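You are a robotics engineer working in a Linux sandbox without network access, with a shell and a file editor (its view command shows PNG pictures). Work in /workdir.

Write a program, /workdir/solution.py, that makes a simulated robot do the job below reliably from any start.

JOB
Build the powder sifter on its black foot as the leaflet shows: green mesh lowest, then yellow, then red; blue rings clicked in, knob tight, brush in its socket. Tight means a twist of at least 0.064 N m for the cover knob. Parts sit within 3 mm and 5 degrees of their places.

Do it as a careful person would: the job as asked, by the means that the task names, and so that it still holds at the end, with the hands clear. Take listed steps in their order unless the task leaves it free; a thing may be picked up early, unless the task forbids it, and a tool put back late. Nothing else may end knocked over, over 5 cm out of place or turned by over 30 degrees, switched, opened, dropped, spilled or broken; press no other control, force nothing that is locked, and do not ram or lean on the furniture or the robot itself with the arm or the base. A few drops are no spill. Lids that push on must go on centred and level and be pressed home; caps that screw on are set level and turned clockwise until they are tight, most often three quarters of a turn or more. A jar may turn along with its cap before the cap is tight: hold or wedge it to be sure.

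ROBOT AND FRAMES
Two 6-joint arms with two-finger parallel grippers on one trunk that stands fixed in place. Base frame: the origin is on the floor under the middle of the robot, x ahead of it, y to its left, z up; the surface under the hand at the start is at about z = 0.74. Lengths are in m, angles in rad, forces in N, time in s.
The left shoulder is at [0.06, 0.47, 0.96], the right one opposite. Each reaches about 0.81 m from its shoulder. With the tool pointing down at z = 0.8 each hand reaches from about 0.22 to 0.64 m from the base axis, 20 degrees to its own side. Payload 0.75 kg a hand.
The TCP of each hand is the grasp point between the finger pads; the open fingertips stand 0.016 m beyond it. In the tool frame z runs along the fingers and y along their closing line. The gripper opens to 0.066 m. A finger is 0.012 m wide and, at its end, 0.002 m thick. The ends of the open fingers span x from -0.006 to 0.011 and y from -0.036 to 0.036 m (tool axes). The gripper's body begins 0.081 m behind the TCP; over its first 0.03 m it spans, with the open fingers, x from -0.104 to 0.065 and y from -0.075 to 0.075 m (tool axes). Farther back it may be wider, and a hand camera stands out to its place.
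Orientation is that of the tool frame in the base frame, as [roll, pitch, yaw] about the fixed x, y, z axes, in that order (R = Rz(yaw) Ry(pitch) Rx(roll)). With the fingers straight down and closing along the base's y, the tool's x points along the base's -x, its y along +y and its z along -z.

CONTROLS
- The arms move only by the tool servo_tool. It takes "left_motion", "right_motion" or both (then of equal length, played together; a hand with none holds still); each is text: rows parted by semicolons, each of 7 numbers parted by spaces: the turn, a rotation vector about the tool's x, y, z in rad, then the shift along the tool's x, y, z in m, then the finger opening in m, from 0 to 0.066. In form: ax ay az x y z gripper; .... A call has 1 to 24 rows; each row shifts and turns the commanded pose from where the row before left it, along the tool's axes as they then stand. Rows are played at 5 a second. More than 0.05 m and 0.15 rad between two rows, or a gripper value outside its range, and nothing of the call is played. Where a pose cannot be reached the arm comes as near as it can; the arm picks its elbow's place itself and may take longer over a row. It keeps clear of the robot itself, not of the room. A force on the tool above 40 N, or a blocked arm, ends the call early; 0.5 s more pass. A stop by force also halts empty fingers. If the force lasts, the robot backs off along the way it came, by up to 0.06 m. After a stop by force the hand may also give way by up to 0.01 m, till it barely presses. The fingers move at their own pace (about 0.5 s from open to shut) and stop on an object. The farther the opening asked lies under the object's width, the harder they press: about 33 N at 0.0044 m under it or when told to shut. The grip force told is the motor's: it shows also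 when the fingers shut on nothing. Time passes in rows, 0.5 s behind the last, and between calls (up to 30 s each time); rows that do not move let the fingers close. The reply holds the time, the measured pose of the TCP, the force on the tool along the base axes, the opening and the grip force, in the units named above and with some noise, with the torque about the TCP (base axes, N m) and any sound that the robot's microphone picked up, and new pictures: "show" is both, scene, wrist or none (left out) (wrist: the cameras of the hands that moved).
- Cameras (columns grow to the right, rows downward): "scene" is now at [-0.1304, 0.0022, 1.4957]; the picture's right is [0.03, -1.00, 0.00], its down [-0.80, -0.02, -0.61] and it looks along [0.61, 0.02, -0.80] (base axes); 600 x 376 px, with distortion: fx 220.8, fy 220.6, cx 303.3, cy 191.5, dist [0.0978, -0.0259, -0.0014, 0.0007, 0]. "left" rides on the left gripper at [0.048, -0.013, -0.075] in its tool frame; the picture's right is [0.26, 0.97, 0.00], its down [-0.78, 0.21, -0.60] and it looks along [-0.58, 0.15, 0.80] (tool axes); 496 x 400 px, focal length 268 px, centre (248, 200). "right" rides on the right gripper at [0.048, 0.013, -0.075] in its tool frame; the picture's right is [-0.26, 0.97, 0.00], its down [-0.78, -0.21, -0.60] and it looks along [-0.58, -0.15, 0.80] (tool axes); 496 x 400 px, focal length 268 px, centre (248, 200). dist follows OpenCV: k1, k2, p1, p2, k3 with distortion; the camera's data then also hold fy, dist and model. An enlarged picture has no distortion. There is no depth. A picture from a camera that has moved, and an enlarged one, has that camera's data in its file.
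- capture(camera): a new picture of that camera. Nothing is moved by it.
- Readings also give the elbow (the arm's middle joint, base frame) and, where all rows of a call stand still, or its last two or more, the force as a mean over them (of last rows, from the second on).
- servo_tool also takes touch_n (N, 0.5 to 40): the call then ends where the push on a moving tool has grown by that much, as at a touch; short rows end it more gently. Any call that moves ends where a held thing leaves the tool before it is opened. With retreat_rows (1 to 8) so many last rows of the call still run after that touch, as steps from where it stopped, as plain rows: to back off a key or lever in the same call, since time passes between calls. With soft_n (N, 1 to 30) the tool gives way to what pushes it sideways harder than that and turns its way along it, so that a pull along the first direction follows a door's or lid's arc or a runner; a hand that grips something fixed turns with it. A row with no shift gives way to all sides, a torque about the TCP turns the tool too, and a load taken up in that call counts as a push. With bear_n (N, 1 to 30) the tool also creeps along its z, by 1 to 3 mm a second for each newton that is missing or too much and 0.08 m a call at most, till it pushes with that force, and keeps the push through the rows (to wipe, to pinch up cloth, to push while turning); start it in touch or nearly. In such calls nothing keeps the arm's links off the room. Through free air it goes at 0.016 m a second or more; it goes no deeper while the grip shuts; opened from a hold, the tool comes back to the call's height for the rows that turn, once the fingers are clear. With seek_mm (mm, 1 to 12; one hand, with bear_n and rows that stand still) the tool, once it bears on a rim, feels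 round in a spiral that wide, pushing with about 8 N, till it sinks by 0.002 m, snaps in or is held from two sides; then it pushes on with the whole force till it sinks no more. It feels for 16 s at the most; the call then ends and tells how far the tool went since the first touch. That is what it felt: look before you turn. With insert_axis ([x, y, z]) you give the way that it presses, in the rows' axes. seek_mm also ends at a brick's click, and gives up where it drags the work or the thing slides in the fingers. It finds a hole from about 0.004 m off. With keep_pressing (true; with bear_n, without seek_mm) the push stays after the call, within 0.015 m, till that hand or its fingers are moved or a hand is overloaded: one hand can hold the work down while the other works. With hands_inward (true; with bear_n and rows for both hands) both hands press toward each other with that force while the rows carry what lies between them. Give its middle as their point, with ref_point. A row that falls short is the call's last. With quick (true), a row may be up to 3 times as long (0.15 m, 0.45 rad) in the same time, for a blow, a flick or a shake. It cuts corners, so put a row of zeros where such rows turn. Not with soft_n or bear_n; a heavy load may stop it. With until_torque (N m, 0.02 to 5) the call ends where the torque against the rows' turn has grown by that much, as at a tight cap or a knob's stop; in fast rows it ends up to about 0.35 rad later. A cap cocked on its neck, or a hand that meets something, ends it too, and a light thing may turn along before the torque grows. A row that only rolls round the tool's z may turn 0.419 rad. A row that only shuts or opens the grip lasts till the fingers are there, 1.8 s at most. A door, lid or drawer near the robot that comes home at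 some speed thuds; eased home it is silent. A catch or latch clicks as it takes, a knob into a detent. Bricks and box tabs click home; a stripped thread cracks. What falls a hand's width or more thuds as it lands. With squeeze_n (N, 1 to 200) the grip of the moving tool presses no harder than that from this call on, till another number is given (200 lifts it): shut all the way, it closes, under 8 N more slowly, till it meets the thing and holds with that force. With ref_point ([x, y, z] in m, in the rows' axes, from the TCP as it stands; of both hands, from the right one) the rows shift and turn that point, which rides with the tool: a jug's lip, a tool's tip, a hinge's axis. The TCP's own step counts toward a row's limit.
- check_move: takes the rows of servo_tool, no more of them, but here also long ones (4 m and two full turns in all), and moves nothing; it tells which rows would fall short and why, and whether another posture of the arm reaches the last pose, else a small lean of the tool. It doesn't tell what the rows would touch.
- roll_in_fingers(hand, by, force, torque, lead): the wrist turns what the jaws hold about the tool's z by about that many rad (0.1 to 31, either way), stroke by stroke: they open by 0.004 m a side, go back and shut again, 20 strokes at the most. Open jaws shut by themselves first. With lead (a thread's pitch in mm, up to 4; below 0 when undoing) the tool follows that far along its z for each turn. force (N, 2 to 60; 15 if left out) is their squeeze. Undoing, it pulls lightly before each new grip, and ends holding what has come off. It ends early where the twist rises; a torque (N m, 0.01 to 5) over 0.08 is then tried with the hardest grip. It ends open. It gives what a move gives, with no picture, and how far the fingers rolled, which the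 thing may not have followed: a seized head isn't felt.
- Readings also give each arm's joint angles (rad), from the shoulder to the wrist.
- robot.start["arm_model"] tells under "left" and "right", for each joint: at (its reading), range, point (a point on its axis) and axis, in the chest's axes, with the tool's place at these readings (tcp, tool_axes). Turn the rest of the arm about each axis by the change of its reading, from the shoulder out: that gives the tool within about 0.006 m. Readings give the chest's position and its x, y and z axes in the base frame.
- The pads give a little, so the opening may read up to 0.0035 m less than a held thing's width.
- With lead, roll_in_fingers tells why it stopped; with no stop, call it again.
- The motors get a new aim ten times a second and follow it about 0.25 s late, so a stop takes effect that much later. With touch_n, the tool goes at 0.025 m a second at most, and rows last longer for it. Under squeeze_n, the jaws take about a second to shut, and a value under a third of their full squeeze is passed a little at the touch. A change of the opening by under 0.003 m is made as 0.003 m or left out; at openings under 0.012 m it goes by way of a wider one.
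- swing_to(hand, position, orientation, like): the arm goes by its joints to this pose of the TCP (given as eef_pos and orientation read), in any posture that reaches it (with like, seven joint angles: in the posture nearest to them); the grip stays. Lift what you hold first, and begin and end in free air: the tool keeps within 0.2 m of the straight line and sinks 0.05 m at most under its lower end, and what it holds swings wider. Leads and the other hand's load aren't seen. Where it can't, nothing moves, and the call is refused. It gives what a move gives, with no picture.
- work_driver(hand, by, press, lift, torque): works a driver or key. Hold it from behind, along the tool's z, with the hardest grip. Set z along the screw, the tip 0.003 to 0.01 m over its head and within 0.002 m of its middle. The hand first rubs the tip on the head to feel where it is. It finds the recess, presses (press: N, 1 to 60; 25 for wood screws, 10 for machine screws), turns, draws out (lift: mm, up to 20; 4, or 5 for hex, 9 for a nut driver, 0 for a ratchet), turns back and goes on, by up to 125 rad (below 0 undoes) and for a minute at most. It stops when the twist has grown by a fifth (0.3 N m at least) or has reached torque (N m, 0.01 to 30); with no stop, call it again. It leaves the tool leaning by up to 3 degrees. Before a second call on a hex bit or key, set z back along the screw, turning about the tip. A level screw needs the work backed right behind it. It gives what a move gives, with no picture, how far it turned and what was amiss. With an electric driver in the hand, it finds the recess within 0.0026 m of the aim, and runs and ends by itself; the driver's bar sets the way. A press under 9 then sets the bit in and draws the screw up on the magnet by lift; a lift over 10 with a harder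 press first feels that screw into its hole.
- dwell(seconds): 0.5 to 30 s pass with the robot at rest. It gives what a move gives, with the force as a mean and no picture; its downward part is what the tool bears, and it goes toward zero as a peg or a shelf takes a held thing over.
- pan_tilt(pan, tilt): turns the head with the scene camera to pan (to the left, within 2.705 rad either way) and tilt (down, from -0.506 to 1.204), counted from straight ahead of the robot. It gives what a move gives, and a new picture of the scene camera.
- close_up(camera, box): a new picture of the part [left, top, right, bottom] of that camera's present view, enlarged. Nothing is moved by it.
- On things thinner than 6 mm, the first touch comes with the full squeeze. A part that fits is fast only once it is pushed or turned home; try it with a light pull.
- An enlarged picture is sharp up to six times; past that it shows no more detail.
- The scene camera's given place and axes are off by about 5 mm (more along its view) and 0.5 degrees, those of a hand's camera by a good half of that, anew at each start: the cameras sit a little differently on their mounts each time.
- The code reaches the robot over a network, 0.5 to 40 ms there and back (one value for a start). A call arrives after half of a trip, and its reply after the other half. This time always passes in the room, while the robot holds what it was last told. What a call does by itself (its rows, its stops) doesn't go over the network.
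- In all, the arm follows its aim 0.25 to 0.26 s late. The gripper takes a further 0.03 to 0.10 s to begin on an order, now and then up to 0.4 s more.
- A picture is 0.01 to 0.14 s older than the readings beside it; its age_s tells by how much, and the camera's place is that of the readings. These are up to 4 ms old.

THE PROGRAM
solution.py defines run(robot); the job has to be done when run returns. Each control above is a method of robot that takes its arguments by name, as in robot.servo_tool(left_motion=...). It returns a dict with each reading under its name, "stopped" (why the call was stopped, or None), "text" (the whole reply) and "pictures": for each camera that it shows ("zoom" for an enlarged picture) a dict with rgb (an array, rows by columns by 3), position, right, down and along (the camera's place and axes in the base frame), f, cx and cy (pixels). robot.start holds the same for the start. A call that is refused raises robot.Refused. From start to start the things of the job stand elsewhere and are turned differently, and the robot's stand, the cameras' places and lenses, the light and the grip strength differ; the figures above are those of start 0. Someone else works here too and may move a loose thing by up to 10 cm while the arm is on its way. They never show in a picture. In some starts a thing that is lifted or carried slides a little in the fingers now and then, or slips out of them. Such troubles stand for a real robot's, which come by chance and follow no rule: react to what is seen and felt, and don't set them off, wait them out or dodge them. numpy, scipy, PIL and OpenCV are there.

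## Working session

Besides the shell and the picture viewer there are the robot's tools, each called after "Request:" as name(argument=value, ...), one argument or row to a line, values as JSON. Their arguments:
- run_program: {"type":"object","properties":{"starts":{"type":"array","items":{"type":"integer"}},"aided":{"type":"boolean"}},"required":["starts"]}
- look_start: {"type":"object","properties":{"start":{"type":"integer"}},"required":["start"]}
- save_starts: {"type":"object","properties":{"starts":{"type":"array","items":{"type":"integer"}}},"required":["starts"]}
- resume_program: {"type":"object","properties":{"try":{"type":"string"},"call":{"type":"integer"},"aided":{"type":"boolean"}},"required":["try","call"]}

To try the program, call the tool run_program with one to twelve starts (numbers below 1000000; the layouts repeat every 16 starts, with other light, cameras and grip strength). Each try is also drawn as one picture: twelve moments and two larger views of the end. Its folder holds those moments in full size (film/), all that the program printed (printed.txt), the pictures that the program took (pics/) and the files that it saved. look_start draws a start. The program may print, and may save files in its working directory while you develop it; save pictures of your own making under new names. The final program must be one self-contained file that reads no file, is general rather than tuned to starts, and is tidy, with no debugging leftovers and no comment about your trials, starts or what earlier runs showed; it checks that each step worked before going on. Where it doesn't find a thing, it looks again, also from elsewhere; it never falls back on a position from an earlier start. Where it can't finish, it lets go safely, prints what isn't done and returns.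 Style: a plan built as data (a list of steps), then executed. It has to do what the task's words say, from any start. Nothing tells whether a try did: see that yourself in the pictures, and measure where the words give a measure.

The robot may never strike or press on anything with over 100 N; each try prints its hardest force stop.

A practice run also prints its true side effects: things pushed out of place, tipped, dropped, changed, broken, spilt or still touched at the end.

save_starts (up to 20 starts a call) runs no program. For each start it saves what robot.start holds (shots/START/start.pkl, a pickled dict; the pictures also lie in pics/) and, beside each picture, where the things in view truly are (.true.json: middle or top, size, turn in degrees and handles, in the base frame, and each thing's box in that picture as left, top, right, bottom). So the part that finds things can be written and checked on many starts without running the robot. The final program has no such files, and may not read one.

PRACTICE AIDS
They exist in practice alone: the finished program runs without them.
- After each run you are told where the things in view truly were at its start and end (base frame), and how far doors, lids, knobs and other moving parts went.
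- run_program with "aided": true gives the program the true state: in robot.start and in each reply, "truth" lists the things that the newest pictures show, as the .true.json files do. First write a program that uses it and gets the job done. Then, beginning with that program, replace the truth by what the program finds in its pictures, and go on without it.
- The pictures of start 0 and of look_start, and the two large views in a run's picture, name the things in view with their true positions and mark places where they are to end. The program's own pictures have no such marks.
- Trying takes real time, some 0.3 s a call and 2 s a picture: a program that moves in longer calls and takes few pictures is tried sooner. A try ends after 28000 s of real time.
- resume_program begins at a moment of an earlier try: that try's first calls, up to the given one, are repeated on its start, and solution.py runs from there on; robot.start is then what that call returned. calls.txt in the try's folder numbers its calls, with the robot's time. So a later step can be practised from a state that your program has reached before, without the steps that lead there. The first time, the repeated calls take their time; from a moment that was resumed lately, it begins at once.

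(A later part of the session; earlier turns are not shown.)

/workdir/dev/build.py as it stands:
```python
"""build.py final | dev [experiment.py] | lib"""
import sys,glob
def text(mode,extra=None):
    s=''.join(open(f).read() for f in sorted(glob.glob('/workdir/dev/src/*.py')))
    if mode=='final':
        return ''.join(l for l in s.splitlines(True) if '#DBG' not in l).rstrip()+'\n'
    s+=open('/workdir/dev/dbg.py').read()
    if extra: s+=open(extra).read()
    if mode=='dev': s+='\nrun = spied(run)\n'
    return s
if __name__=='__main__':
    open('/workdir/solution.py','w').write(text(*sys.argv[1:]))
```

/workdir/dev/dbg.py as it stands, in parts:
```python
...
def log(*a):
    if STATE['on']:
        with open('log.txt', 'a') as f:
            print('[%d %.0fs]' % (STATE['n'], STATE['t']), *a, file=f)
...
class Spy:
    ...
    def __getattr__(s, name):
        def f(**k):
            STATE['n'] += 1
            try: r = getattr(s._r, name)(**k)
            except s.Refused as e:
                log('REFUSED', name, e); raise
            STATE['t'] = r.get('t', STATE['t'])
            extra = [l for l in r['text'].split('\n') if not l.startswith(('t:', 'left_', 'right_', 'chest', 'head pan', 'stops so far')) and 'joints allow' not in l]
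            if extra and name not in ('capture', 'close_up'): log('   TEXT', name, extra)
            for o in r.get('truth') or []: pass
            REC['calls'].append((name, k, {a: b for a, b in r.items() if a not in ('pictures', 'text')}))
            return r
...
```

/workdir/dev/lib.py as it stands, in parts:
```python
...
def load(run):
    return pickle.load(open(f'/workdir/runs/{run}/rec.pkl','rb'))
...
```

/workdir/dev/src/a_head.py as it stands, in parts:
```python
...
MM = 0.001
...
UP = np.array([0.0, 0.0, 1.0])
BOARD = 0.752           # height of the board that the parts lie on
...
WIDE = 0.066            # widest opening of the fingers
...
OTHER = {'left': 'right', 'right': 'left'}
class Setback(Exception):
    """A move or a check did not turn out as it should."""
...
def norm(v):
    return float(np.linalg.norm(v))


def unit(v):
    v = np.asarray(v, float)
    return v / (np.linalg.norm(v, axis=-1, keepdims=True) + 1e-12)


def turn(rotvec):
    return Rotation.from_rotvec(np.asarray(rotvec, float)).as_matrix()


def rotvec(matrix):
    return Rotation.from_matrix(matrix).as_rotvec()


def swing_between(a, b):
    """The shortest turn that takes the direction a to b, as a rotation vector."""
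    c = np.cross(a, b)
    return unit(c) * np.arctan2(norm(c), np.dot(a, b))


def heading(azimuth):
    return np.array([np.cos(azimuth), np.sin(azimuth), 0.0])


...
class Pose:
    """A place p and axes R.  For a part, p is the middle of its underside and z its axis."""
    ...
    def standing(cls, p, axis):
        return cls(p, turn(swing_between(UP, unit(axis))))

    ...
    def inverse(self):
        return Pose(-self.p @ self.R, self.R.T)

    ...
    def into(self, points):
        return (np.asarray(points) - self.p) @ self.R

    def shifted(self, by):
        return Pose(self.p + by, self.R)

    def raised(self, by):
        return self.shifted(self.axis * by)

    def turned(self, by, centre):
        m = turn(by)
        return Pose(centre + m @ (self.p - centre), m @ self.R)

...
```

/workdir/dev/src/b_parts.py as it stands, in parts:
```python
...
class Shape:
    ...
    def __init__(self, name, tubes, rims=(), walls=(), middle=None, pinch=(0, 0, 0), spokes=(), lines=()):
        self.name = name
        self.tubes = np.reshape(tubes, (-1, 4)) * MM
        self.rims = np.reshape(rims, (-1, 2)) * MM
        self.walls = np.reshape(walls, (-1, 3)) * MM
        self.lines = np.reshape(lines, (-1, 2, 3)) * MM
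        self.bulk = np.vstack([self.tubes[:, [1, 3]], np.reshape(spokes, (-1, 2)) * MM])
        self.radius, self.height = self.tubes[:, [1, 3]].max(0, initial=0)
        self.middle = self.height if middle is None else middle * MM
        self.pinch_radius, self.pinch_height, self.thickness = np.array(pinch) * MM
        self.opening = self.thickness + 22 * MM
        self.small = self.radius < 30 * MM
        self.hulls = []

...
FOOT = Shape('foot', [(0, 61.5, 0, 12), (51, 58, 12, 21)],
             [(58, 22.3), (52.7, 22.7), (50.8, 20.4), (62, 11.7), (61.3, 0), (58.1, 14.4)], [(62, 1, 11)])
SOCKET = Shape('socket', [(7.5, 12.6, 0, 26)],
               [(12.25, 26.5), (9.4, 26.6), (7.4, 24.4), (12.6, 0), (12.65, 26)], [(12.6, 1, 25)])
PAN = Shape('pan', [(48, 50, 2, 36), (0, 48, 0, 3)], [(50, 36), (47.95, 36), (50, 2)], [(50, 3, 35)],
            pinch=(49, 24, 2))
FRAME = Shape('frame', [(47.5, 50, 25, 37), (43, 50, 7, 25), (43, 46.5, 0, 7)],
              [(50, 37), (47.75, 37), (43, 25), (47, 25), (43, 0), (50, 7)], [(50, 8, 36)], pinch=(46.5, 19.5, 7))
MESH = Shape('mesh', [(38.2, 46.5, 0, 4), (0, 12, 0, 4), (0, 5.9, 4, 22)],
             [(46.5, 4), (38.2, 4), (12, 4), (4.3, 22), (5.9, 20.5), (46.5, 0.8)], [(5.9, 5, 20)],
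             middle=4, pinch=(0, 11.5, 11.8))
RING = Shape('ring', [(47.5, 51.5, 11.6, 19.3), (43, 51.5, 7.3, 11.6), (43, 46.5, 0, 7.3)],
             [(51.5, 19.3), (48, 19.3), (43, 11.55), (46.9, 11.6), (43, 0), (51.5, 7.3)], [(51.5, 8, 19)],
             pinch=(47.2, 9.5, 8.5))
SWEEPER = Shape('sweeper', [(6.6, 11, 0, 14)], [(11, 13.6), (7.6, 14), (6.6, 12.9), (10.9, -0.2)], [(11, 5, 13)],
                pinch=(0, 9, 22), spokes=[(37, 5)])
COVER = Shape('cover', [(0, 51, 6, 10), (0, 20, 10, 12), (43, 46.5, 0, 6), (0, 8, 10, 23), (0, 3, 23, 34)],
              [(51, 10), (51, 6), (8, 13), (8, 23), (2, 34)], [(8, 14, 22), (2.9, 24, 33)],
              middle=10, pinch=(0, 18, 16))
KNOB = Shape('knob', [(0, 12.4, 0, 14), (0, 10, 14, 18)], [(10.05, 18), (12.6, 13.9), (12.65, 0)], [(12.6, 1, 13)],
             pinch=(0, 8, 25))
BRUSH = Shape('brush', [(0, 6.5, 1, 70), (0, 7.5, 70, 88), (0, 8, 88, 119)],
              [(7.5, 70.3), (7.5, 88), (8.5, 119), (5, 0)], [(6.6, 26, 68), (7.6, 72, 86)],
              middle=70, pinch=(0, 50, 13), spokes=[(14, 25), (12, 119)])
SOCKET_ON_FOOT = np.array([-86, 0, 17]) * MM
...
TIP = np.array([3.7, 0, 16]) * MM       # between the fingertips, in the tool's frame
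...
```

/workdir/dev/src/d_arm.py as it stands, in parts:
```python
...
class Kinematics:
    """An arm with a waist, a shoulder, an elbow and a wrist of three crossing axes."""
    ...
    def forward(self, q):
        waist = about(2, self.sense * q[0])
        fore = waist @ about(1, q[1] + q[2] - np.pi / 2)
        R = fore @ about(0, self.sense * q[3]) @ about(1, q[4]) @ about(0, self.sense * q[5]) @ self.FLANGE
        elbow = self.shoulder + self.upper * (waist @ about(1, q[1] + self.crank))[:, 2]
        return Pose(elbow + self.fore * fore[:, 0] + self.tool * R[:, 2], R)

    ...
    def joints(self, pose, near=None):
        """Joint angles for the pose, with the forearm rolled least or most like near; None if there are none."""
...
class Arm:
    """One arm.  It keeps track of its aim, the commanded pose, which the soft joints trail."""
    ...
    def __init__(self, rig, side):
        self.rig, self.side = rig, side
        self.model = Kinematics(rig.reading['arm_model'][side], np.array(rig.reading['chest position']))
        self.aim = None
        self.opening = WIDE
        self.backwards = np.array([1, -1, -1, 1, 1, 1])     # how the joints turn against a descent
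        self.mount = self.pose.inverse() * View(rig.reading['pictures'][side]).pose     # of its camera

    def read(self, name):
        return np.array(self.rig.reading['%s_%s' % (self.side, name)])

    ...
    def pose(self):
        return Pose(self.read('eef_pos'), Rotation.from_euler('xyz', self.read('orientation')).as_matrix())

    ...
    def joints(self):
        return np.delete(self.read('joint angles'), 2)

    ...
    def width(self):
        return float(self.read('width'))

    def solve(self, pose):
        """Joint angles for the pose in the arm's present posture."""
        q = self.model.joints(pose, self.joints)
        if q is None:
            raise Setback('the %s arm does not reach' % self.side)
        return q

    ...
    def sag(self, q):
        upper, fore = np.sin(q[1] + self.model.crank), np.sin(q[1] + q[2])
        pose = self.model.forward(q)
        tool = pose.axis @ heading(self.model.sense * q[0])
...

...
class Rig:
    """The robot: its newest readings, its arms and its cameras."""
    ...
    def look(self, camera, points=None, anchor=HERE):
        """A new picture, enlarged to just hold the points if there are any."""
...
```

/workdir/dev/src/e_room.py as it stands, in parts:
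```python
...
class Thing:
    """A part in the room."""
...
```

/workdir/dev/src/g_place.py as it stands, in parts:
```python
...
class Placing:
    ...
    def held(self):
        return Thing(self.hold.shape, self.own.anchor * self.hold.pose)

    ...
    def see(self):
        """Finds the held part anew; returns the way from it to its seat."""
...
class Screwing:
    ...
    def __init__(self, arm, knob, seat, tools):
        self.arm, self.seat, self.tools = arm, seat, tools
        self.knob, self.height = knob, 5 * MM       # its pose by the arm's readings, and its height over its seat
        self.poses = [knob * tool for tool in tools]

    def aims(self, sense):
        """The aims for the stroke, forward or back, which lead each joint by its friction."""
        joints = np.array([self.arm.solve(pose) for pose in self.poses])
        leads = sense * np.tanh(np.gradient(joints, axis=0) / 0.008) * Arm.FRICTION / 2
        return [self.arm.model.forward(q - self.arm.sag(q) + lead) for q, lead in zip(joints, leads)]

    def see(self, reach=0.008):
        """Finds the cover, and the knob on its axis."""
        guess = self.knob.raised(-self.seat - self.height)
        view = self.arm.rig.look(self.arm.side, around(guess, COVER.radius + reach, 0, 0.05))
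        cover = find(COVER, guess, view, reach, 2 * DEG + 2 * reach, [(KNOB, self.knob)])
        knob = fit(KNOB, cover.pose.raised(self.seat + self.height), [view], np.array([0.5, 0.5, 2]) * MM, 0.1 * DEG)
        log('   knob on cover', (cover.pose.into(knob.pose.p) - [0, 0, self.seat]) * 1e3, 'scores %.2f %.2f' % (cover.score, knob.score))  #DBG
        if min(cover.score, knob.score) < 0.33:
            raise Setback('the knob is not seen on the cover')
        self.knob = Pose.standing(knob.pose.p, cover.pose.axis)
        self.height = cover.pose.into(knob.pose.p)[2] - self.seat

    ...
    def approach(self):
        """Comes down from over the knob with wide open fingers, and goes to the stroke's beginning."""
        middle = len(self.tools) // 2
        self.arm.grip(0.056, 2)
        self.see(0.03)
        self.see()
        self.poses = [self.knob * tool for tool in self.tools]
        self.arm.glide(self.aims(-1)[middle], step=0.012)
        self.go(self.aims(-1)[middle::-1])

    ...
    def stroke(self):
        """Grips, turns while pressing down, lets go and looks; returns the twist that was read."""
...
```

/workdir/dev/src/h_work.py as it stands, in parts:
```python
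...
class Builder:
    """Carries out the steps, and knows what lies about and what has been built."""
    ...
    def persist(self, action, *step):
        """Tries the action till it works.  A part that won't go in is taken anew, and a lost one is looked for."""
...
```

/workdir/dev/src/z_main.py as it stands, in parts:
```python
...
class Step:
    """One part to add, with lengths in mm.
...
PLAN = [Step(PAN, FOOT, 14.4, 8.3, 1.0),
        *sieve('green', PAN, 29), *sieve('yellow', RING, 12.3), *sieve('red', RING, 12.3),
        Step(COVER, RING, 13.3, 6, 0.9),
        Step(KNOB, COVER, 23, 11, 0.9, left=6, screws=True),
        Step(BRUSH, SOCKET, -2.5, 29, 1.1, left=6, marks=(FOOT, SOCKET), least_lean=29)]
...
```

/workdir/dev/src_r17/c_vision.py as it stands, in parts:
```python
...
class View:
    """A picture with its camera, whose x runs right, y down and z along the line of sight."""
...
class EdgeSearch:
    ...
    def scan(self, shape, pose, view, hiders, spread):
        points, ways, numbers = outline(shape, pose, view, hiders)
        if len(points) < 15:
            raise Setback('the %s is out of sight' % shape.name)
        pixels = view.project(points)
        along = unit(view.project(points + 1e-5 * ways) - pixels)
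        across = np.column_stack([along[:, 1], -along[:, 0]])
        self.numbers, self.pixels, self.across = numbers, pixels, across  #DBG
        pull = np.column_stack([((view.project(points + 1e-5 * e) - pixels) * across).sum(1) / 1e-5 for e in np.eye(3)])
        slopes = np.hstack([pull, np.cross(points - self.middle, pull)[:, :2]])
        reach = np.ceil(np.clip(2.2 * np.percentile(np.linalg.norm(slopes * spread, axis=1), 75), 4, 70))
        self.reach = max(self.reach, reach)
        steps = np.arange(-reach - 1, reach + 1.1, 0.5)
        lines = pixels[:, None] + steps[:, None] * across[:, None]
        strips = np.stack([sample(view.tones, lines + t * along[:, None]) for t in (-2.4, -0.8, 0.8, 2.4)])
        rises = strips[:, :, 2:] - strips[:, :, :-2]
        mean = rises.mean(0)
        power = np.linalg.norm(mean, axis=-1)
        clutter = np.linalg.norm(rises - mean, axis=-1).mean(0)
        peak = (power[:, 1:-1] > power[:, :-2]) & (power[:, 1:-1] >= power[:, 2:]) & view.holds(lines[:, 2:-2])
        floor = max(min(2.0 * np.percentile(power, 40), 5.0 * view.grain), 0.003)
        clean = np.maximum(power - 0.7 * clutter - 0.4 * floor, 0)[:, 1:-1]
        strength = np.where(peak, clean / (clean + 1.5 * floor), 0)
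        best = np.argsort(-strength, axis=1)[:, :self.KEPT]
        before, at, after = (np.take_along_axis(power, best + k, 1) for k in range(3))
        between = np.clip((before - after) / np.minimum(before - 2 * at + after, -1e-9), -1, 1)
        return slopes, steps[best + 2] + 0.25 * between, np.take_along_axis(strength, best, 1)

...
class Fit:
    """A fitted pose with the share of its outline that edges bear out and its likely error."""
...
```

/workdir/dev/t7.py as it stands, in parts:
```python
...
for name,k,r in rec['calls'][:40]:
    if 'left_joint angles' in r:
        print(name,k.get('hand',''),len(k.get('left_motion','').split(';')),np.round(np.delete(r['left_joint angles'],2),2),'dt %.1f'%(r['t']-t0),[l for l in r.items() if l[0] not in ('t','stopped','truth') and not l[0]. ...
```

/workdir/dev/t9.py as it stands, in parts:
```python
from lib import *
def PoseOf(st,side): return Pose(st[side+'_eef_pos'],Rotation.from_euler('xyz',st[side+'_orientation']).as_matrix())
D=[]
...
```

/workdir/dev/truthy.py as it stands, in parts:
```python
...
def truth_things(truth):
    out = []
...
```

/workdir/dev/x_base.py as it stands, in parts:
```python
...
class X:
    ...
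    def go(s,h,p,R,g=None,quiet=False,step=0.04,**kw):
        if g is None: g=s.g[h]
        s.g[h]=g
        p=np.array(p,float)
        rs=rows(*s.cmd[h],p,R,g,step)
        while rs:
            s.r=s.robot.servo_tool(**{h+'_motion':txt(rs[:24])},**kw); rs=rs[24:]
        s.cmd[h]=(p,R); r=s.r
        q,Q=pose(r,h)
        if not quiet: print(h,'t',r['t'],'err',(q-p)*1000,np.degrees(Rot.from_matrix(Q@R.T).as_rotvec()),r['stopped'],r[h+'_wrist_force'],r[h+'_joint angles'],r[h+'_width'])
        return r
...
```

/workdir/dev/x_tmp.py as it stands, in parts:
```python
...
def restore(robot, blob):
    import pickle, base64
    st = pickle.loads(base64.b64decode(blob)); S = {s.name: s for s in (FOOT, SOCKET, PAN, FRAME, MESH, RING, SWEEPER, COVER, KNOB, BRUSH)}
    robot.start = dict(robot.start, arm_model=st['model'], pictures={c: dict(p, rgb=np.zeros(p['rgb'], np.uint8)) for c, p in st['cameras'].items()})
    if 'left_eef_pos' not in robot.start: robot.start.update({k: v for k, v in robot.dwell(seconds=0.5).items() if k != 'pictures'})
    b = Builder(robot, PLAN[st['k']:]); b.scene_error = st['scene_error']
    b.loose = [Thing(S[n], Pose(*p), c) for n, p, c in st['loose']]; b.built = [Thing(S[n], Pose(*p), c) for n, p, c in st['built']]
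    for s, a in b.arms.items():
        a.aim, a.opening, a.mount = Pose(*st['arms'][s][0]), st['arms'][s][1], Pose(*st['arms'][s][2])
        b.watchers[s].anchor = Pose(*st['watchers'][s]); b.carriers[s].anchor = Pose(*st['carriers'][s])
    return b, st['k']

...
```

```bash
cd /workdir/dev; cat > mock.py <<'EOF'
"""Kinematic stand-in for the robot with faked vision, to exercise the logic: mock.py START SEED FAULT_RATE [experiment.py]"""
import sys, os, json, pickle, time
sys.path.insert(0, '/workdir/dev')
import build as _b
start, seed, rate = int(sys.argv[1]), int(sys.argv[2]), float(sys.argv[3])
src = _b.text('lib', *sys.argv[4:5])
os.makedirs(f'/tmp/mock/x_start{start}', exist_ok=True); os.chdir(f'/tmp/mock/x_start{start}'); open('log.txt', 'w'); open('src.py', 'w').write(src)
exec(compile(src, 'src.py', 'exec'))
exec(open('/workdir/dev/truthy.py').read())
rng = np.random.default_rng(seed)
def fault(k=1.0): return rng.random() < rate * k
record_view = lambda *a: None
S0 = pickle.load(open(f'/workdir/shots/{start}/start.pkl', 'rb'))
parts = truth_things(json.load(open(f'/workdir/shots/{start}/pics/000_scene.true.json'))['things'])
XY = {0: (.55, -.11), 5: (.6, -.11), 11: (.6, -.11), 6: (.55, -.01), 8: (.65, -.01), 9: (.6, -.06), 12: (.6, -.06), 10: (.6, .04), 14: (.6, .04)}.get(start % 16, (.6, -.01))
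foot = Pose([XY[0] - .059, XY[1], BOARD]); stack = [Thing(FOOT, foot), Thing(SOCKET, foot.shifted(SOCKET_ON_FOOT))]
SEATS = {PAN: {FOOT: 14.4}, FRAME: {PAN: 29, RING: 12.3, FRAME: 30}, MESH: {FRAME: 25}, RING: {FRAME: 29.7}, SWEEPER: {MESH: 4}, COVER: {RING: 13.3, PAN: 30, FRAME: 31}, KNOB: {COVER: 28}, BRUSH: {SOCKET: -2.5}}
def note(*a): log('      WORLD', *a)
class Robot:
    class Refused(Exception): pass
    def __init__(s):
        s.start = S0; s.t = 0; s.snap = False; s.presses = 0
        s.k = {h: Kinematics(S0['arm_model'][h], np.array(S0['chest position'])) for h in OTHER}
        s.q = {h: np.delete(S0[h + '_joint angles'], 2) for h in OTHER}
        s.aim = {h: s.k[h].forward(s.q[h]) for h in OTHER}; s.pose = dict(s.aim); s.width = {h: WIDE for h in OTHER}; s.held = {h: None for h in OTHER}
        s.bias = {h: Pose(rng.normal(size=3) * 0.004) for h in OTHER}
        s.mount = {h: s.pose[h].inverse() * View(S0['pictures'][h]).pose for h in OTHER}
    def true(s, h): return s.bias[h] * s.pose[h]
    def set(s, h, aim):
        s.aim[h] = aim; q = s.k[h].joints(aim, s.q[h])
        if q is None: note('unreachable row'); return
        a = Arm.__new__(Arm); a.model = s.k[h]; s.q[h] = q + a.sag(q); before = s.pose[h]; s.pose[h] = s.k[h].forward(s.q[h])
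        if s.held[h]:
            t, off = s.held[h]
            if t.shape is KNOB and t in stack and s.squeeze < 100:
                t.pose = Pose(t.pose.p + UP * rotvec(s.pose[h].R @ before.R.T)[2] / 6.28 * 0.0015); cover = [x for x in stack if x.shape is COVER][0]; t.pose.p[2] = max(t.pose.p[2], cover.pose.p[2] + 0.023)
            else: t.pose = s.true(h) * off
    squeeze = 200
    def release(s, h):
        t, _ = s.held[h]; s.held[h] = None
        if t in stack: return
        for b in stack[::-1]:
            if b.shape in SEATS[t.shape]:
                seat = b.pose.raised(SEATS[t.shape][b.shape] * MM); d = t.pose.p - seat.p
                if norm(d[:2]) < 0.003 and d[2] < 0.02:
                    t.pose = seat; stack.append(t)
                    if fault(1.5) and t.shape is not RING: t.pose = Pose.standing(seat.p + [0.002, 0, 0.009], [0.09, 0, 1]); note('askew', t.shape.name)
                    note('seated', t.shape.name, d * 1e3); return
                break
        p = t.pose.p * [1, 1, 0] + UP * BOARD
        if norm(p - foot.p) < 0.12: p = foot.p + unit(p - foot.p + [-0.01, 0, 0]) * 0.13
        t.pose = Pose(p); note('on board', t.shape.name, p)
    def fingers(s, h, w):
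        if s.held[h]:
            if w > s.held[h][0].shape.thickness: s.release(h); s.width[h] = w
            return
        if w < 0.002 < s.width[h]:
            for t in parts:
                l = t.pose.into(s.true(h).out(TIP))
                if abs(np.hypot(*l[:2]) - t.shape.pinch_radius) < 0.012 and abs(l[2] - t.shape.pinch_height) < 0.01:
                    if t in stack and s.squeeze > 100:
                        if t.shape is RING and s.presses == 0: break
                        stack.remove(t)
                    s.held[h] = (t, s.true(h).inverse() * t.pose); s.width[h] = t.shape.thickness - 0.0005; return
        s.width[h] = w
    def reply(s, stopped=None, pictures=None):
        r = dict(stopped=stopped, t=s.t, text='heard: snap' if s.snap else '', pictures=pictures or {}); s.snap = False
        for h in OTHER:
            r.update({h + '_eef_pos': s.pose[h].p, h + '_orientation': Rotation.from_matrix(s.pose[h].R).as_euler('xyz'), h + '_width': s.width[h], h + '_joint angles': np.insert(s.q[h], 2, 0),
                      h + '_wrist_force': [0, 0, 0], h + '_ft_torque': [0, 0, 0], h + '_grip_force': 0})
        return r
    def chance(s, h):
        if s.held[h] and s.held[h][0] not in stack and fault(0.3): note('slip'); s.release(h); s.width[h] = 0.0
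    def swing_to(s, hand, position, orientation, like):
        if fault(0.3): raise s.Refused('no way')
        s.t += 2.5; s.q[hand] = np.delete(like, 2); s.set(hand, Pose(position, Rotation.from_euler('xyz', orientation).as_matrix())); s.chance(hand)
        if not s.held[hand] and fault(0.2):
            t = min((t for t in parts if t not in stack), key=lambda t: norm(t.pose.p - s.pose[hand].p), default=None)
            if t and not any(x and x[0] is t for x in s.held.values()) and t.shape is not BRUSH:
                p = t.pose.p + heading(rng.random() * 7) * 0.08
                if all(norm((p - o.pose.p)[:2]) > 0.11 for o in parts + stack if o is not t): t.pose = Pose(p); note('moved', t.shape.name)
        return s.reply()
    def servo_tool(s, left_motion=None, right_motion=None, squeeze_n=None, touch_n=None, **k):
        s.squeeze = squeeze_n or s.squeeze; stop = None
        for h, m in (('left', left_motion), ('right', right_motion)):
            if not m: continue
            rows = np.array([r.split() for r in m.split(';')], float)
            if len(rows) > 24 or np.linalg.norm(rows[:, :3], axis=1).max() > 0.15 or np.linalg.norm(rows[:, 3:6], axis=1).max() > 0.05: note('BAD ROWS', rows); raise s.Refused('rows')
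            for r in rows:
                s.t += 0.2; s.fingers(h, r[6]); s.set(h, s.aim[h] * Pose(r[3:6], turn(r[:3])))
                if fault(0.01) or (touch_n and s.held[h] and s.held[h][0].pose.p[2] < BOARD): stop = 'force'; s.aim[h] = s.pose[h]; note('stop'); break
        if left_motion and right_motion:
            s.presses += 1
            if s.presses >= 3 and not fault(3) and len(rows) == 4: s.snap, s.presses = True, -1
        s.t += 0.5
        return s.reply(stop)
    def picture(s, camera):
        p = dict(S0['pictures'][camera]); p['true'] = s.true(camera) * s.mount[camera] if camera in OTHER else View(p).pose; return p
    def capture(s, camera): return s.reply(pictures={camera: s.picture(camera)})
    def close_up(s, camera, box): return s.reply(pictures={'zoom': s.picture(camera)})
    def pan_tilt(s, pan, tilt): return s.capture('scene')
    def dwell(s, seconds): s.t += seconds; return s.reply()
_init = View.__init__
def _new(self, picture): _init(self, picture); self.true = picture.get('true')
View.__init__ = _new
Rig.panorama = lambda self: self.look('scene')
Rig.measure_mount = lambda self, arm: None
def seen(view, t):
    p = view.pose * view.true.inverse() * t.pose
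    return Pose.standing(p.p + rng.normal(size=3) * 0.00015, p.axis + rng.normal(size=3) * 0.002)
def find(shape, guess, view, reach, tilt, hiders=()):
    if fault(0.05): raise Setback('out of sight')
    ps = [seen(view, t) for t in parts + stack[:2] if t.shape.name == shape.name]
    p = min(ps, key=lambda p: norm(p.p - guess.p))
    ok = norm(p.p - guess.p) < 1.3 * reach + 0.004 and not fault(0.15)
    r = Fit(guess.turned(swing_between(guess.axis, p.axis), guess.p).shifted(p.p - guess.p) if ok else guess, 0.6 if ok else 0.2, 200, np.ones(5) * 1e-4)
    log('   fit', shape.name, (r.pose.p - guess.p) * 1e3, r.score); return r
def fit(shape, guess, views, shift, tilt, hiders=()): return find(shape, guess, views[0], 2 * np.max(shift), tilt)
def search(view, kinds, known):
    kinds, out = list(kinds), []
    for t in parts + stack[:1]:
        if t.kind in kinds and (t not in stack or t.shape is FOOT) and not fault(1) and not any(k.kind == t.kind and norm(k.pose.p - t.pose.p) < 0.04 for k in known):
            kinds.remove(t.kind); out.append(Thing(t.shape, seen(view, t), t.kind[1]))
    return out
robot = Robot(); t0 = time.time()
run(Spy(robot))
print('start', start, 'seed', seed, 'sim %.0f s real %.0f s' % (robot.t, time.time() - t0), 'stack', len(stack) - 2, 'setbacks', open('log.txt').read().count('SETBACK'), 'bad rows', open('log.txt').read().count('BAD ROWS'))
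EOF
cat > k1.py <<'EOF'

import os
START = int(os.getcwd().split('start')[-1].split('/')[0]) if 'start' in os.getcwd() else 0
def tr(b, names=('knob', 'cover', 'pan')):
    out = []
    for o in b.rig.reading.get('truth') or []:
        if any(n in o['name'] for n in names): out.append('%s %s yaw %s tilt %s' % (o['name'][-5:], o['centre'], o['yaw'], o['tilt']))
    log('      TRUTH', ' | '.join(sorted(out)))
VARIANTS = [(8, 15), (0, 15), (4, 15), (12, 15), (8, 8), (8, 33), (4, 33), (15, 25)]
def strokes(self, s):
    s.PRESS, s.SQUEEZE = VARIANTS[(START // 16) % len(VARIANTS)]
    log('VARIANT', s.PRESS, s.SQUEEZE); tr(self)
    heights = [s.height]
    for n in range(26):
        tw = s.stroke(); heights.append(s.height)
        log('STROKE', n, 'height %.2f twist %.3f' % (s.height * 1e3, tw)); tr(self)
        if n > 4 and s.height < 2 * MM and heights[-5] - heights[-1] < 0.2 * MM: break
Builder.strokes = strokes
MINI = [PLAN[0], Step(COVER, PAN, 30, 6, 0.9), PLAN[-2], PLAN[-1]]
def run(robot):
    b = Builder(robot, PLAN)
    b.persist(b.get_bearings)
    for step in MINI:
        log('STEP', step.name)
        if step not in b.left_to_do: b.left_to_do[b.left_to_do.index(PLAN[-3])] = step
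        b.persist(b.add, step)
    b.persist(b.stand_down)
EOF
cat > k0.py <<'EOF'

def strokes(self, s):
    for n in range(3): s.stroke()
Builder.strokes = strokes
EOF
python mock.py 6 0 0 /workdir/dev/k1.py; tail -30 /tmp/mock/x_start6/log.txt | cut -c1-200
```

```text
[8 10s]    TEXT swing_to ['']
[9 12s]    TEXT swing_to ['']
[10 12s]    fit foot [-0.2575  2.6181 -1.8046] 0.6
[11 12s]    fit foot [0.17   0.182  0.2396] 0.6
[12 12s]    fit socket [-0.4697  0.0175 -0.4583] 0.6
[13 15s]    TEXT swing_to ['']
[13 15s] socket [array([-86.1844,   0.2183,  16.8355]), array([-86.4697,   0.0175,  16.5417])] [0.6, 0.6] errors [array([ 0.0002, -0.0007,  0.    ]), array([ 0.0001, -0.0028,  0.    ])]
[13 15s] STEP pan
[13 15s] choice 0.6632251265164114
[13 15s] plan left lean 22 [0.55   0.1268 0.7517] True
[14 18s]    TEXT swing_to ['']
[15 19s]    TEXT servo_tool ['']
[16 19s]    fit pan [-0.3985 -1.1518 -2.2997] 0.6
[17 21s]    TEXT swing_to ['']
[18 24s]    TEXT servo_tool ['']
[19 24s]    fit pan [-0.0359  0.0057 -0.0706] 0.6
[19 24s]    miss [ 0.1639 -0.2739  0.1926] q [ 0.6015  0.7384  1.3302 -0.2698  0.751   0.6807]
[20 25s]    TEXT servo_tool ['']
[21 25s]    fit pan [0.0381 0.1099 0.1797] 0.6
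[22 26s]    TEXT servo_tool ['']
[22 26s]    at grasp [-0.1883  0.1534  0.0264] [0 0 0]
[23 27s]    TEXT servo_tool ['']
[23 27s]    width 0.0015
[24 29s]    TEXT servo_tool ['']
[25 31s]    TEXT swing_to ['']
[26 34s]    TEXT swing_to ['']
[27 34s]    fit foot [-0.4538  0.2214 -0.2098] 0.6
[28 34s]    fit foot [ 0.1782 -0.2549 -0.0515] 0.6
[29 36s]    TEXT swing_to ['']
[30 39s]    TEXT swing_to ['']Traceback (most recent call last):
  File "/workdir/dev/mock.py", line 126, in <module>
    run(Spy(robot))
    ~~~^^^^^^^^^^^^
  File "src.py", line 1983, in run
    b.persist(b.add, step)
    ~~~~~~~~~^^^^^^^^^^^^^
  File "src.py", line 1836, in persist
    return action(*step)
  File "src.py", line 1810, in add
    if not self.confirm(step, self.place(step)):
                              ~~~~~~~~~~^^^^^^
  File "src.py", line 1711, in place
    placing.lower()
    ~~~~~~~~~~~~~^^
  File "src.py", line 1315, in lower
    self.line_up()
    ~~~~~~~~~~~~^^
  File "src.py", line 1290, in line_up
    miss = self.see() + UP * (step.depth + (4 if attempt else 10) * MM)
           ~~~~~~~~^^
  File "src.py", line 1237, in see
    ways = [self.see_twofold] * self.hold.shape.small + [self.see_from_aside]
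           ~~~~~~~~~~~~~~~~~~~^~~~~~~~~~~~~~~~~~~~~~~
TypeError: can't multiply sequence by non-int of type 'numpy.bool'
```

```bash
cd /workdir/dev; sed -i 's/self.small = self.radius < 30 \* MM/self.small = bool(self.radius < 30 * MM)/' src/b_parts.py; sed -i "s/if not l.startswith(('t:'/if l and not l.startswith(('t:'/" dbg.py; python mock.py 6 0 0 /workdir/dev/k1.py; grep -v "   fit" /tmp/mock/x_start6/log.txt | cut -c1-200 | sed -n '20,110p'
```

```text
[59 74s]    gap [  0.1199  -1.1725 -40.9942] tilt [0.4166 0.1398] [0 0 0] w 15.5
[61 77s]    gap [  0.3974  -0.3637 -16.3062] tilt [-0.1062 -0.0218] [0 0 0] w 15.5
[63 79s]    gap [ 0.6181  0.1457 -2.0865] tilt [-0.2673  0.1347] [0 0 0] w 15.5
[64 79s]       WORLD seated cover [-0.4909 -0.1935  2.0748]
[67 84s] SEATED cover [ 0.2059  0.11   -0.2035] [-0.4097  0.3933] 0.6
[67 84s] STEP knob
[67 84s] choice 0.8981487720230238
[67 84s] plan right lean 22 [ 0.4308 -0.3144  0.7522] True
[73 93s]    miss [ 0.0476 -0.1144  0.1889] q [ 0.2086  0.4752  1.9084  0.5255  0.8386 -1.958 ]
[76 95s]    at grasp [0.0169 0.0081 0.039 ] [0 0 0]
[77 97s]    width 0.0245
[87 109s]    twofold [ 0.1836 -0.1136 -0.161 ] [ 0.1872 -0.2205]
[87 109s]    gap [ -0.5073   0.9196 -47.6706] tilt [-0.1625  0.0156] [0 0 0] w 24.5
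[90 112s]    twofold [ 0.3601 -0.2137 -0.1512] [ 0.3408 -0.1743]
[90 112s]    gap [  0.3388   0.0553 -21.1474] tilt [0.0354 0.1531] [0 0 0] w 24.5
[93 114s]    twofold [ 0.0811 -0.0275 -0.1998] [ 0.1644 -0.2346]
[93 114s]    gap [ 0.5176  0.4073 -6.9382] tilt [0.0441 0.2625] [0 0 0] w 24.5
[94 114s]       WORLD seated knob [-0.7829 -0.6294  1.8791]
[97 119s] SEATED knob [ 0.1429 -0.0303  5.0244] [ 0.235  -0.0721] 0.6
[98 121s] stroke right 17 lean 36
[101 125s]    knob on cover [-0.2812 -0.3788  4.7101] scores 0.60 0.60
[102 125s]    knob on cover [0.0219 0.2395 4.7921] scores 0.60 0.60
[106 129s]    knob on cover [-0.4592  0.0802  4.8376] scores 0.60 0.60
[110 131s]    knob on cover [ 0.3803 -0.0574  5.4178] scores 0.60 0.60
[114 133s]    knob on cover [-0.0841 -0.1945  5.2034] scores 0.60 0.60
[118 135s]    knob on cover [0.1304 0.1633 4.927 ] scores 0.60 0.60
[122 138s]    knob on cover [0.3011 0.0401 5.0921] scores 0.60 0.60
[126 140s]    knob on cover [ 0.2719 -0.0544  5.1043] scores 0.60 0.60
[126 140s]    station 1 K [490.3208  -7.6368 822.6587] [-0.0253  0.0363] miss [ 0.1591 -0.6996 -5.7616] [-0.5392  0.0845  0.    ]
[126 140s]    station 2 K [490.4976  -7.5823 822.8366] [0.0274 0.0621] miss [ 0.2823 -0.0234 -5.1798] [-0.4067  0.2786  0.    ]
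[126 140s]    station 3 K [490.6743  -7.5279 823.0146] [0.0802 0.0879] miss [ 0.5814  0.153  -5.0132] [-0.4466  0.3485  0.    ]
[126 140s]    station 4 K [490.8511  -7.4734 823.1925] [0.1329 0.1137] miss [ 0.8694  0.2465 -4.9125] [-0.5122  0.4057  0.    ]
[126 140s]    station 5 K [490.8066  -7.5804 823.1032] [0.1403 0.1105] miss [ 0.905   0.1328 -5.081 ] [-0.5548  0.4175  0.    ]
[126 140s]    station 6 K [490.7621  -7.6874 823.0138] [0.1476 0.1072] miss [ 0.9603 -0.0074 -5.0657] [-0.592   0.4158  0.    ]
[126 140s]    station 7 K [490.7176  -7.7943 822.9245] [0.1549 0.1039] miss [ 1.1317 -0.0889 -3.7742] [-0.5559  0.3341  0.    ]
[126 140s]    station 8 K [490.7783  -7.7259 822.8389] [0.1083 0.0388] miss [ 0.8425 -0.6449 -0.0903] [-0.2773  0.0333 -0.    ]
[126 140s]    station 9 K [490.839   -7.6575 822.7532] [ 0.0617 -0.0262] miss [ 0.4275 -0.8358  3.9359] [ 0.1144 -0.2603  0.    ]
[126 140s]    station 10 K [490.8997  -7.5891 822.6676] [ 0.0151 -0.0913] miss [ 0.498  -0.5256  5.3951] [ 0.2833 -0.3395  0.    ]
[126 140s]    station 11 K [490.9855  -7.7003 822.748 ] [ 0.0365 -0.1054] miss [ 0.5402 -0.5363  5.5949] [ 0.3055 -0.2751  0.    ]
[126 140s]    station 12 K [491.0713  -7.8116 822.8285] [ 0.0579 -0.1195] miss [ 0.6081 -0.576   5.5812] [ 0.3114 -0.2054  0.    ]
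[126 140s]    station 13 K [491.1571  -7.9228 822.9089] [ 0.0794 -0.1336] miss [ 0.7137 -0.6011  5.5619] [ 0.3169 -0.1418  0.    ]
[126 140s]    station 14 K [491.1108  -7.9785 822.8821] [ 0.0662 -0.1162] miss [ 0.7469 -0.5434  5.4874] [ 0.2828 -0.1353  0.    ]
[126 140s]    station 15 K [491.0645  -8.0342 822.8554] [ 0.0529 -0.0988] miss [ 1.2595 -0.6133  5.7922] [ 0.1457 -0.297   0.    ]
[126 140s]    station 16 K [491.0182  -8.0899 822.8286] [ 0.0397 -0.0815] miss [ 1.7103 -0.6432  6.0657] [ 0.044  -0.4214  0.    ]
[129 144s]    knob on cover [0.0548 0.1981 4.8838] scores 0.60 0.60
[133 146s]    knob on cover [0.1586 0.126  4.9367] scores 0.60 0.60
[137 148s]    knob on cover [-0.2048 -0.0439  4.9217] scores 0.60 0.60
[141 150s]    knob on cover [-0.1007  0.1267  4.8754] scores 0.60 0.60
[145 153s]    knob on cover [-0.5129  0.0646  5.3294] scores 0.60 0.60
[149 155s]    knob on cover [-0.1873  0.038   5.23  ] scores 0.60 0.60
[149 155s]    station 1 K [490.56    -7.3671 822.9794] [-0.0435 -0.1271] miss [0.2247 0.1057 0.2459] [ 0.1356 -0.038   0.    ]
[149 155s]    station 2 K [490.629   -7.4089 822.9431] [-0.0228 -0.0836] miss [0.0672 0.0932 0.0853] [ 0.1454 -0.0492  0.    ]
[149 155s]    station 3 K [490.6981  -7.4506 822.9067] [-0.0022 -0.04  ] miss [-0.0519 -0.0024 -0.133 ] [ 0.1277 -0.0809  0.    ]
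[149 155s]    station 4 K [490.7671  -7.4923 822.8704] [0.0185 0.0036] miss [-0.1707 -0.097  -0.3513] [ 0.1096 -0.1128  0.    ]
[149 155s]    station 5 K [490.6816  -7.48   822.8042] [0.0738 0.0087] miss [-0.1957  0.022  -0.3295] [ 0.1012 -0.0645  0.    ]
[149 155s]    station 6 K [490.5962  -7.4677 822.7381] [0.1291 0.0139] miss [-0.2298  0.1343 -0.3843] [ 0.0882 -0.0112  0.    ]
[149 155s]    station 7 K [490.5107  -7.4554 822.6719] [0.1845 0.0191] miss [-0.3749  0.1361 -1.6854] [-0.0016  0.1174  0.    ]
[149 155s]    station 8 K [490.5692  -7.5241 822.7244] [ 0.1665 -0.0285] miss [ 0.0433  0.444  -5.0966] [-0.2448  0.3515 -0.    ]
[149 155s]    station 9 K [490.6276  -7.5929 822.7769] [ 0.1485 -0.076 ] miss [-0.6728 -0.4993 -5.0037] [-0.2762  0.3717  0.    ]
[149 155s]    station 10 K [490.6861  -7.6617 822.8293] [ 0.1305 -0.1235] miss [-0.2319 -0.1449  0.0188] [0.0217 0.1219 0.    ]
[149 155s]    station 11 K [490.7034  -7.7001 822.8885] [ 0.1034 -0.1595] miss [-0.3    -0.0633  0.1275] [0.0527 0.0651 0.    ]
[149 155s]    station 12 K [490.7207  -7.7385 822.9476] [ 0.0762 -0.1954] miss [-0.3814  0.004   0.1077] [0.0749 0.0157 0.    ]
[149 155s]    station 13 K [490.738   -7.777  823.0068] [ 0.0491 -0.2313] miss [-0.4626  0.0704  0.0877] [ 0.097  -0.0335  0.    ]
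[149 155s]    station 14 K [490.6588  -7.85   822.9872] [ 0.0795 -0.2159] miss [-0.498   0.0585  0.0841] [0.1037 0.0175 0.    ]
[149 155s]    station 15 K [490.5797  -7.923  822.9676] [ 0.11   -0.2004] miss [-0.7492  0.128  -0.0808] [0.1575 0.1429 0.    ]
[149 155s]    station 16 K [490.5005  -7.996  822.948 ] [ 0.1404 -0.185 ] miss [-0.7552  0.1149 -0.0623] [0.1535 0.1812 0.    ]
[152 159s]    knob on cover [-0.2363  0.3752  4.8593] scores 0.60 0.60
[156 161s]    knob on cover [-0.0089 -0.0121  4.8707] scores 0.60 0.60
[160 163s]    knob on cover [-0.2    -0.2857  5.2056] scores 0.60 0.60
[164 166s]    knob on cover [0.2567 0.0481 5.1343] scores 0.60 0.60
[168 168s]    knob on cover [0.1545 0.2814 4.6974] scores 0.60 0.60
[172 170s]    knob on cover [0.3317 0.3391 5.1648] scores 0.60 0.60
[172 170s]    station 1 K [490.3322  -7.2622 822.7532] [0.0159 0.1259] miss [-0.1819  0.1365 -0.2542] [-0.2691  0.0471  0.    ]
[172 170s]    station 2 K [490.4113  -7.4125 822.7467] [0.0163 0.1002] miss [-0.1949  0.0455 -0.194 ] [-0.1865  0.0363  0.    ]
[172 170s]    station 3 K [490.4905  -7.5628 822.7402] [0.0167 0.0745] miss [-0.196  -0.0742 -0.1595] [-0.114   0.0186  0.    ]
[172 170s]    station 4 K [490.5696  -7.7131 822.7337] [0.0172 0.0487] miss [-0.1931 -0.2046 -0.1317] [-0.0449 -0.0017  0.    ]
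[172 170s]    station 5 K [490.5949  -7.6718 822.7959] [0.0392 0.0833] miss [-0.0945 -0.1661  0.0021] [-0.074  -0.0353  0.    ]
[172 170s]    station 6 K [490.6203  -7.6304 822.8582] [0.0613 0.1179] miss [ 0.0155 -0.1177  0.2235] [-0.0976 -0.0746  0.    ]
[172 170s]    station 7 K [490.6456  -7.589  822.9205] [0.0833 0.1525] miss [0.2215 0.0298 1.4686] [-0.0577 -0.1755  0.    ]
[172 170s]    station 8 K [490.8588  -7.636  822.8438] [0.1268 0.096 ] miss [0.3529 0.0131 0.9935] [-0.0586 -0.0991 -0.    ]
[172 170s]    station 9 K [491.0719  -7.683  822.7671] [0.1702 0.0395] miss [ 0.0452 -0.514  -5.6147] [-0.4657  0.3303  0.    ]
[172 170s]    station 10 K [491.2851  -7.7301 822.6904] [ 0.2137 -0.017 ] miss [ 0.5194 -0.1642 -1.0382] [-0.1692  0.1345  0.    ]
[172 170s]    station 11 K [491.1502  -7.7578 822.7335] [ 0.1153 -0.049 ] miss [ 0.4494 -0.0264 -0.1566] [-0.1105  0.0118  0.    ]
[172 170s]    station 12 K [491.0154  -7.7854 822.7767] [ 0.0169 -0.081 ] miss [ 0.2742 -0.0151 -0.1732] [-0.1144 -0.0591  0.    ]
[172 170s]    station 13 K [490.8805  -7.8131 822.8198] [-0.0815 -0.1129] miss [ 0.098  -0.0045 -0.1946] [-0.1186 -0.1299  0.    ]
[172 170s]    station 14 K [490.9333  -7.7711 822.9031] [-0.0765 -0.0876] miss [ 0.239   0.1084 -0.0792] [-0.1329 -0.1623  0.    ]
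[172 170s]    station 15 K [490.9862  -7.729  822.9864] [-0.0715 -0.0622] miss [0.465  0.1867 0.1011] [-0.1657 -0.224   0.    ]
[172 170s]    station 16 K [491.039   -7.687  823.0697] [-0.0664 -0.0369] miss [0.5308 0.3241 0.1599] [-0.162  -0.2294  0.    ]
[173 174s] VARIANT 8 15
[173 174s]       TRUTH 
[175 175s]    gripped w 24.5 0 [0 0 0] [0 0 0]Traceback (most recent call last):
  File "/workdir/dev/mock.py", line 126, in <module>
    run(Spy(robot))
    ~~~^^^^^^^^^^^^
  File "src.py", line 1983, in run
    b.persist(b.add, step)
    ~~~~~~~~~^^^^^^^^^^^^^
  File "src.py", line 1841, in persist
    raise trouble
  File "src.py", line 1836, in persist
    return action(*step)
  File "src.py", line 1813, in add
    self.tighten(step)
    ~~~~~~~~~~~~^^^^^^
  File "src.py", line 1800, in tighten
    self.strokes(screwing)
    ~~~~~~~~~~~~^^^^^^^^^^
  File "src.py", line 1972, in strokes
    tw = s.stroke(); heights.append(s.height)
  File "src.py", line 1395, in stroke
    raise Setback('the knob is not between the fingers')
Setback: the knob is not between the fingers
```

```bash
cd /workdir/dev; python - <<'EOF'
p='src/g_place.py'; s=open(p).read()
def swap(a,b,new):
    global s
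    i=s.index(a); j=s.index(b,i) if b else len(s)
    s=s[:i]+new+s[j:]
swap("        self.poses = [knob * tool for tool in tools]\n","    def see(self, reach=0.008)",'''        self.poses = [knob * tool for tool in tools]
        joints = np.array([arm.model.joints(pose) for pose in self.poses])
        self.leads = np.tanh(np.gradient(joints, axis=0) / 0.008) * 0.62 * Arm.FRICTION

    def aims(self, sense):
        """The aims for the stroke, forward or back, which lead each joint by its friction."""
        joints = [self.arm.solve(pose) for pose in self.poses]
        return [self.arm.model.forward(q - self.arm.sag(q) + sense * lead) for q, lead in zip(joints, self.leads)]

''')
s=s.replace("        self.poses = [self.knob * tool for tool in self.tools]\n","        self.poses = [self.knob.raised(0.01) * tool for tool in self.tools]\n")
open(p,'w').write(s)
EOF
python mock.py 6 0 0 /workdir/dev/k1.py 2>&1 | tail -3; grep -v -E "   fit|station" /tmp/mock/x_start6/log.txt | cut -c1-200 | sed -n '/VARIANT/,$p' | head -30
```

```text
  File "src.py", line 1396, in stroke
    raise Setback('the knob is not between the fingers')
Setback: the knob is not between the fingers
[150 158s] VARIANT 8 15
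[150 158s]       TRUTH 
[152 160s]    gripped w 24.5 0 [0 0 0] [0 0 0]
[153 164s]    turned w 24.5 twist 0.000 [0 0 0] [0 0 0] lag [ -6.3858  -1.6188 -13.7239] [-0.224   2.1451 -0.8561]
[156 165s]    knob on cover [0.0073 0.1888 4.4912] scores 0.60 0.60
[157 169s] STROKE 0 height 4.49 twist 0.000
[157 169s]       TRUTH 
[159 171s]    gripped w 24.5 0 [0 0 0] [0 0 0]
[160 174s]    turned w 24.5 twist 0.000 [0 0 0] [0 0 0] lag [ -6.4531  -1.6842 -13.7334] [-0.1736  2.0711 -0.859 ]
[163 176s]    knob on cover [-0.0156 -0.1891  4.4854] scores 0.60 0.60
[164 180s] STROKE 1 height 4.49 twist 0.000
[164 180s]       TRUTH 
[166 181s]    gripped w 24.5 0 [0 0 0] [0 0 0]
[167 185s]    turned w 24.5 twist 0.000 [0 0 0] [0 0 0] lag [ -6.2441  -1.632  -13.3102] [-0.1049  2.0863 -0.8602]
[170 186s]    knob on cover [-0.0019 -0.0686  3.9567] scores 0.60 0.60
[171 190s] STROKE 2 height 3.96 twist 0.000
[171 190s]       TRUTH 
[173 192s]    gripped w 24.5 0 [0 0 0] [0 0 0]
[174 195s]    turned w 24.5 twist 0.000 [0 0 0] [0 0 0] lag [ -6.582   -1.5645 -13.6118] [-0.3167  1.9274 -0.858 ]
[177 197s]    knob on cover [-0.0942 -0.2614  2.8756] scores 0.60 0.60
[178 201s] STROKE 3 height 2.88 twist 0.000
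[178 201s]       TRUTH 
[180 202s]    gripped w 24.5 0 [0 0 0] [0 0 0]
[181 206s]    turned w 24.5 twist 0.000 [0 0 0] [0 0 0] lag [ -6.3705  -1.7153 -13.8928] [-0.0105  1.8688 -0.8667]
[184 207s]    knob on cover [-0.1085 -0.1283  2.8917] scores 0.60 0.60
[185 211s] STROKE 4 height 2.89 twist 0.000
[185 211s]       TRUTH 
[187 213s]    gripped w 24.5 0 [0 0 0] [0 0 0]
[188 217s]    turned w 24.5 twist 0.000 [0 0 0] [0 0 0] lag [ -6.3615  -1.6089 -13.7121] [-0.2872  2.1519 -0.8621]
[191 218s]    knob on cover [-0.1557  0.2596  2.1677] scores 0.60 0.60
```

```bash
cd /workdir/dev; sed -i 's/abs(l\[2\] - t.shape.pinch_height) < 0.01:/abs(l[2] - t.shape.pinch_height) < 0.016:/' mock.py; (python mock.py 6 0 0 /workdir/dev/k1.py 2>&1 | tail -3; python mock.py 8 0 0 /workdir/dev/k1.py 2>&1 | tail -3; python mock.py 10 0 0 /workdir/dev/k1.py 2>&1 | tail -3 ) & (python mock.py 0 0 0 /workdir/dev/k0.py 2>&1 | tail -8; python mock.py 1 1 0.05 /workdir/dev/k0.py 2>&1 | tail -8); wait; grep -h "stroke \|SETBACK" /tmp/mock/*/log.txt
```

```text
  File "src.py", line 1396, in stroke
    raise Setback('the knob is not between the fingers')
Setback: the knob is not between the fingers
  File "src.py", line 1396, in stroke
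    raise Setback('the knob is not between the fingers')
Setback: the knob is not between the fingers
  File "src.py", line 1396, in stroke
    raise Setback('the knob is not between the fingers')
Setback: the knob is not between the fingers
Stopped, as the knob is not between the fingers. Not done: knob, brush.
start 0 seed 0 sim 1058 s real 10 s stack 15 setbacks 8 bad rows 0
Stopped, as there is no way to take the pan. Not done: pan, frame, green mesh, ring, sweeper, frame, yellow mesh, ring, sweeper, frame, red mesh, ring, sweeper, cover, knob, brush.
start 1 seed 1 sim 133 s real 5 s stack 1 setbacks 8 bad rows 0
[518 673s] stroke right 17 lean 30
[572 712s] SETBACK the knob is not between the fingers
[580 722s] stroke right 17 lean 30
[634 761s] SETBACK the knob is not between the fingers
[642 771s] stroke right 17 lean 30
[696 809s] SETBACK the knob is not between the fingers
[704 819s] stroke right 17 lean 30
[758 858s] SETBACK the knob is not between the fingers
[766 868s] stroke right 17 lean 30
[820 907s] SETBACK the knob is not between the fingers
[828 917s] stroke right 17 lean 30
[882 955s] SETBACK the knob is not between the fingers
[890 966s] stroke right 17 lean 30
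[944 1004s] SETBACK the knob is not between the fingers
[952 1014s] stroke right 17 lean 30
[1006 1053s] SETBACK the knob is not between the fingers
[52 61s] SETBACK the pan does not sit right
[62 71s] SETBACK there is no way to take the pan
[72 81s] SETBACK there is no way to take the pan
[82 91s] SETBACK there is no way to take the pan
[92 101s] SETBACK there is no way to take the pan
[102 111s] SETBACK there is no way to take the pan
[112 121s] SETBACK there is no way to take the pan
[122 131s] SETBACK there is no way to take the pan
[98 121s] stroke left 15 lean 33
[148 156s] SETBACK the knob is not between the fingers
[155 162s] stroke left 15 lean 33
[205 197s] SETBACK the knob is not between the fingers
[212 203s] stroke left 15 lean 33
[262 238s] SETBACK the knob is not between the fingers
[269 244s] stroke left 15 lean 33
[319 278s] SETBACK the knob is not between the fingers
[326 284s] stroke left 15 lean 33
[376 319s] SETBACK the knob is not between the fingers
[383 325s] stroke left 15 lean 33
[433 360s] SETBACK the knob is not between the fingers
[440 366s] stroke left 15 lean 33
[490 401s] SETBACK the knob is not between the fingers
[497 407s] stroke left 15 lean 33
[547 442s] SETBACK the knob is not between the fingers
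[98 121s] stroke right 17 lean 36
[152 160s] SETBACK the knob is not between the fingers
[160 170s] stroke right 17 lean 36
[214 209s] SETBACK the knob is not between the fingers
[222 219s] stroke right 17 lean 36
[276 257s] SETBACK the knob is not between the fingers
[284 267s] stroke right 17 lean 36
[338 306s] SETBACK the knob is not between the fingers
[346 316s] stroke right 17 lean 36
[400 355s] SETBACK the knob is not between the fingers
[408 365s] stroke right 17 lean 36
[462 403s] SETBACK the knob is not between the fingers
[470 414s] stroke right 17 lean 36
[524 452s] SETBACK the knob is not between the fingers
[532 462s] stroke right 17 lean 36
[586 501s] SETBACK the knob is not between the fingers
[99 123s] stroke right 9 lean 45
[133 147s] SETBACK the knob is not between the fingers
[141 157s] stroke right 9 lean 45
[175 180s] SETBACK the knob is not between the fingers
[183 191s] stroke right 9 lean 45
[217 214s] SETBACK the knob is not between the fingers
[225 224s] stroke right 9 lean 45
[259 248s] SETBACK the knob is not between the fingers
[267 258s] stroke right 9 lean 45
[301 281s] SETBACK the knob is not between the fingers
[309 292s] stroke right 9 lean 45
[343 315s] SETBACK the knob is not between the fingers
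[351 325s] stroke right 9 lean 45
[385 349s] SETBACK the knob is not between the fingers
[393 359s] stroke right 9 lean 45
[427 383s] SETBACK the knob is not between the fingers
```

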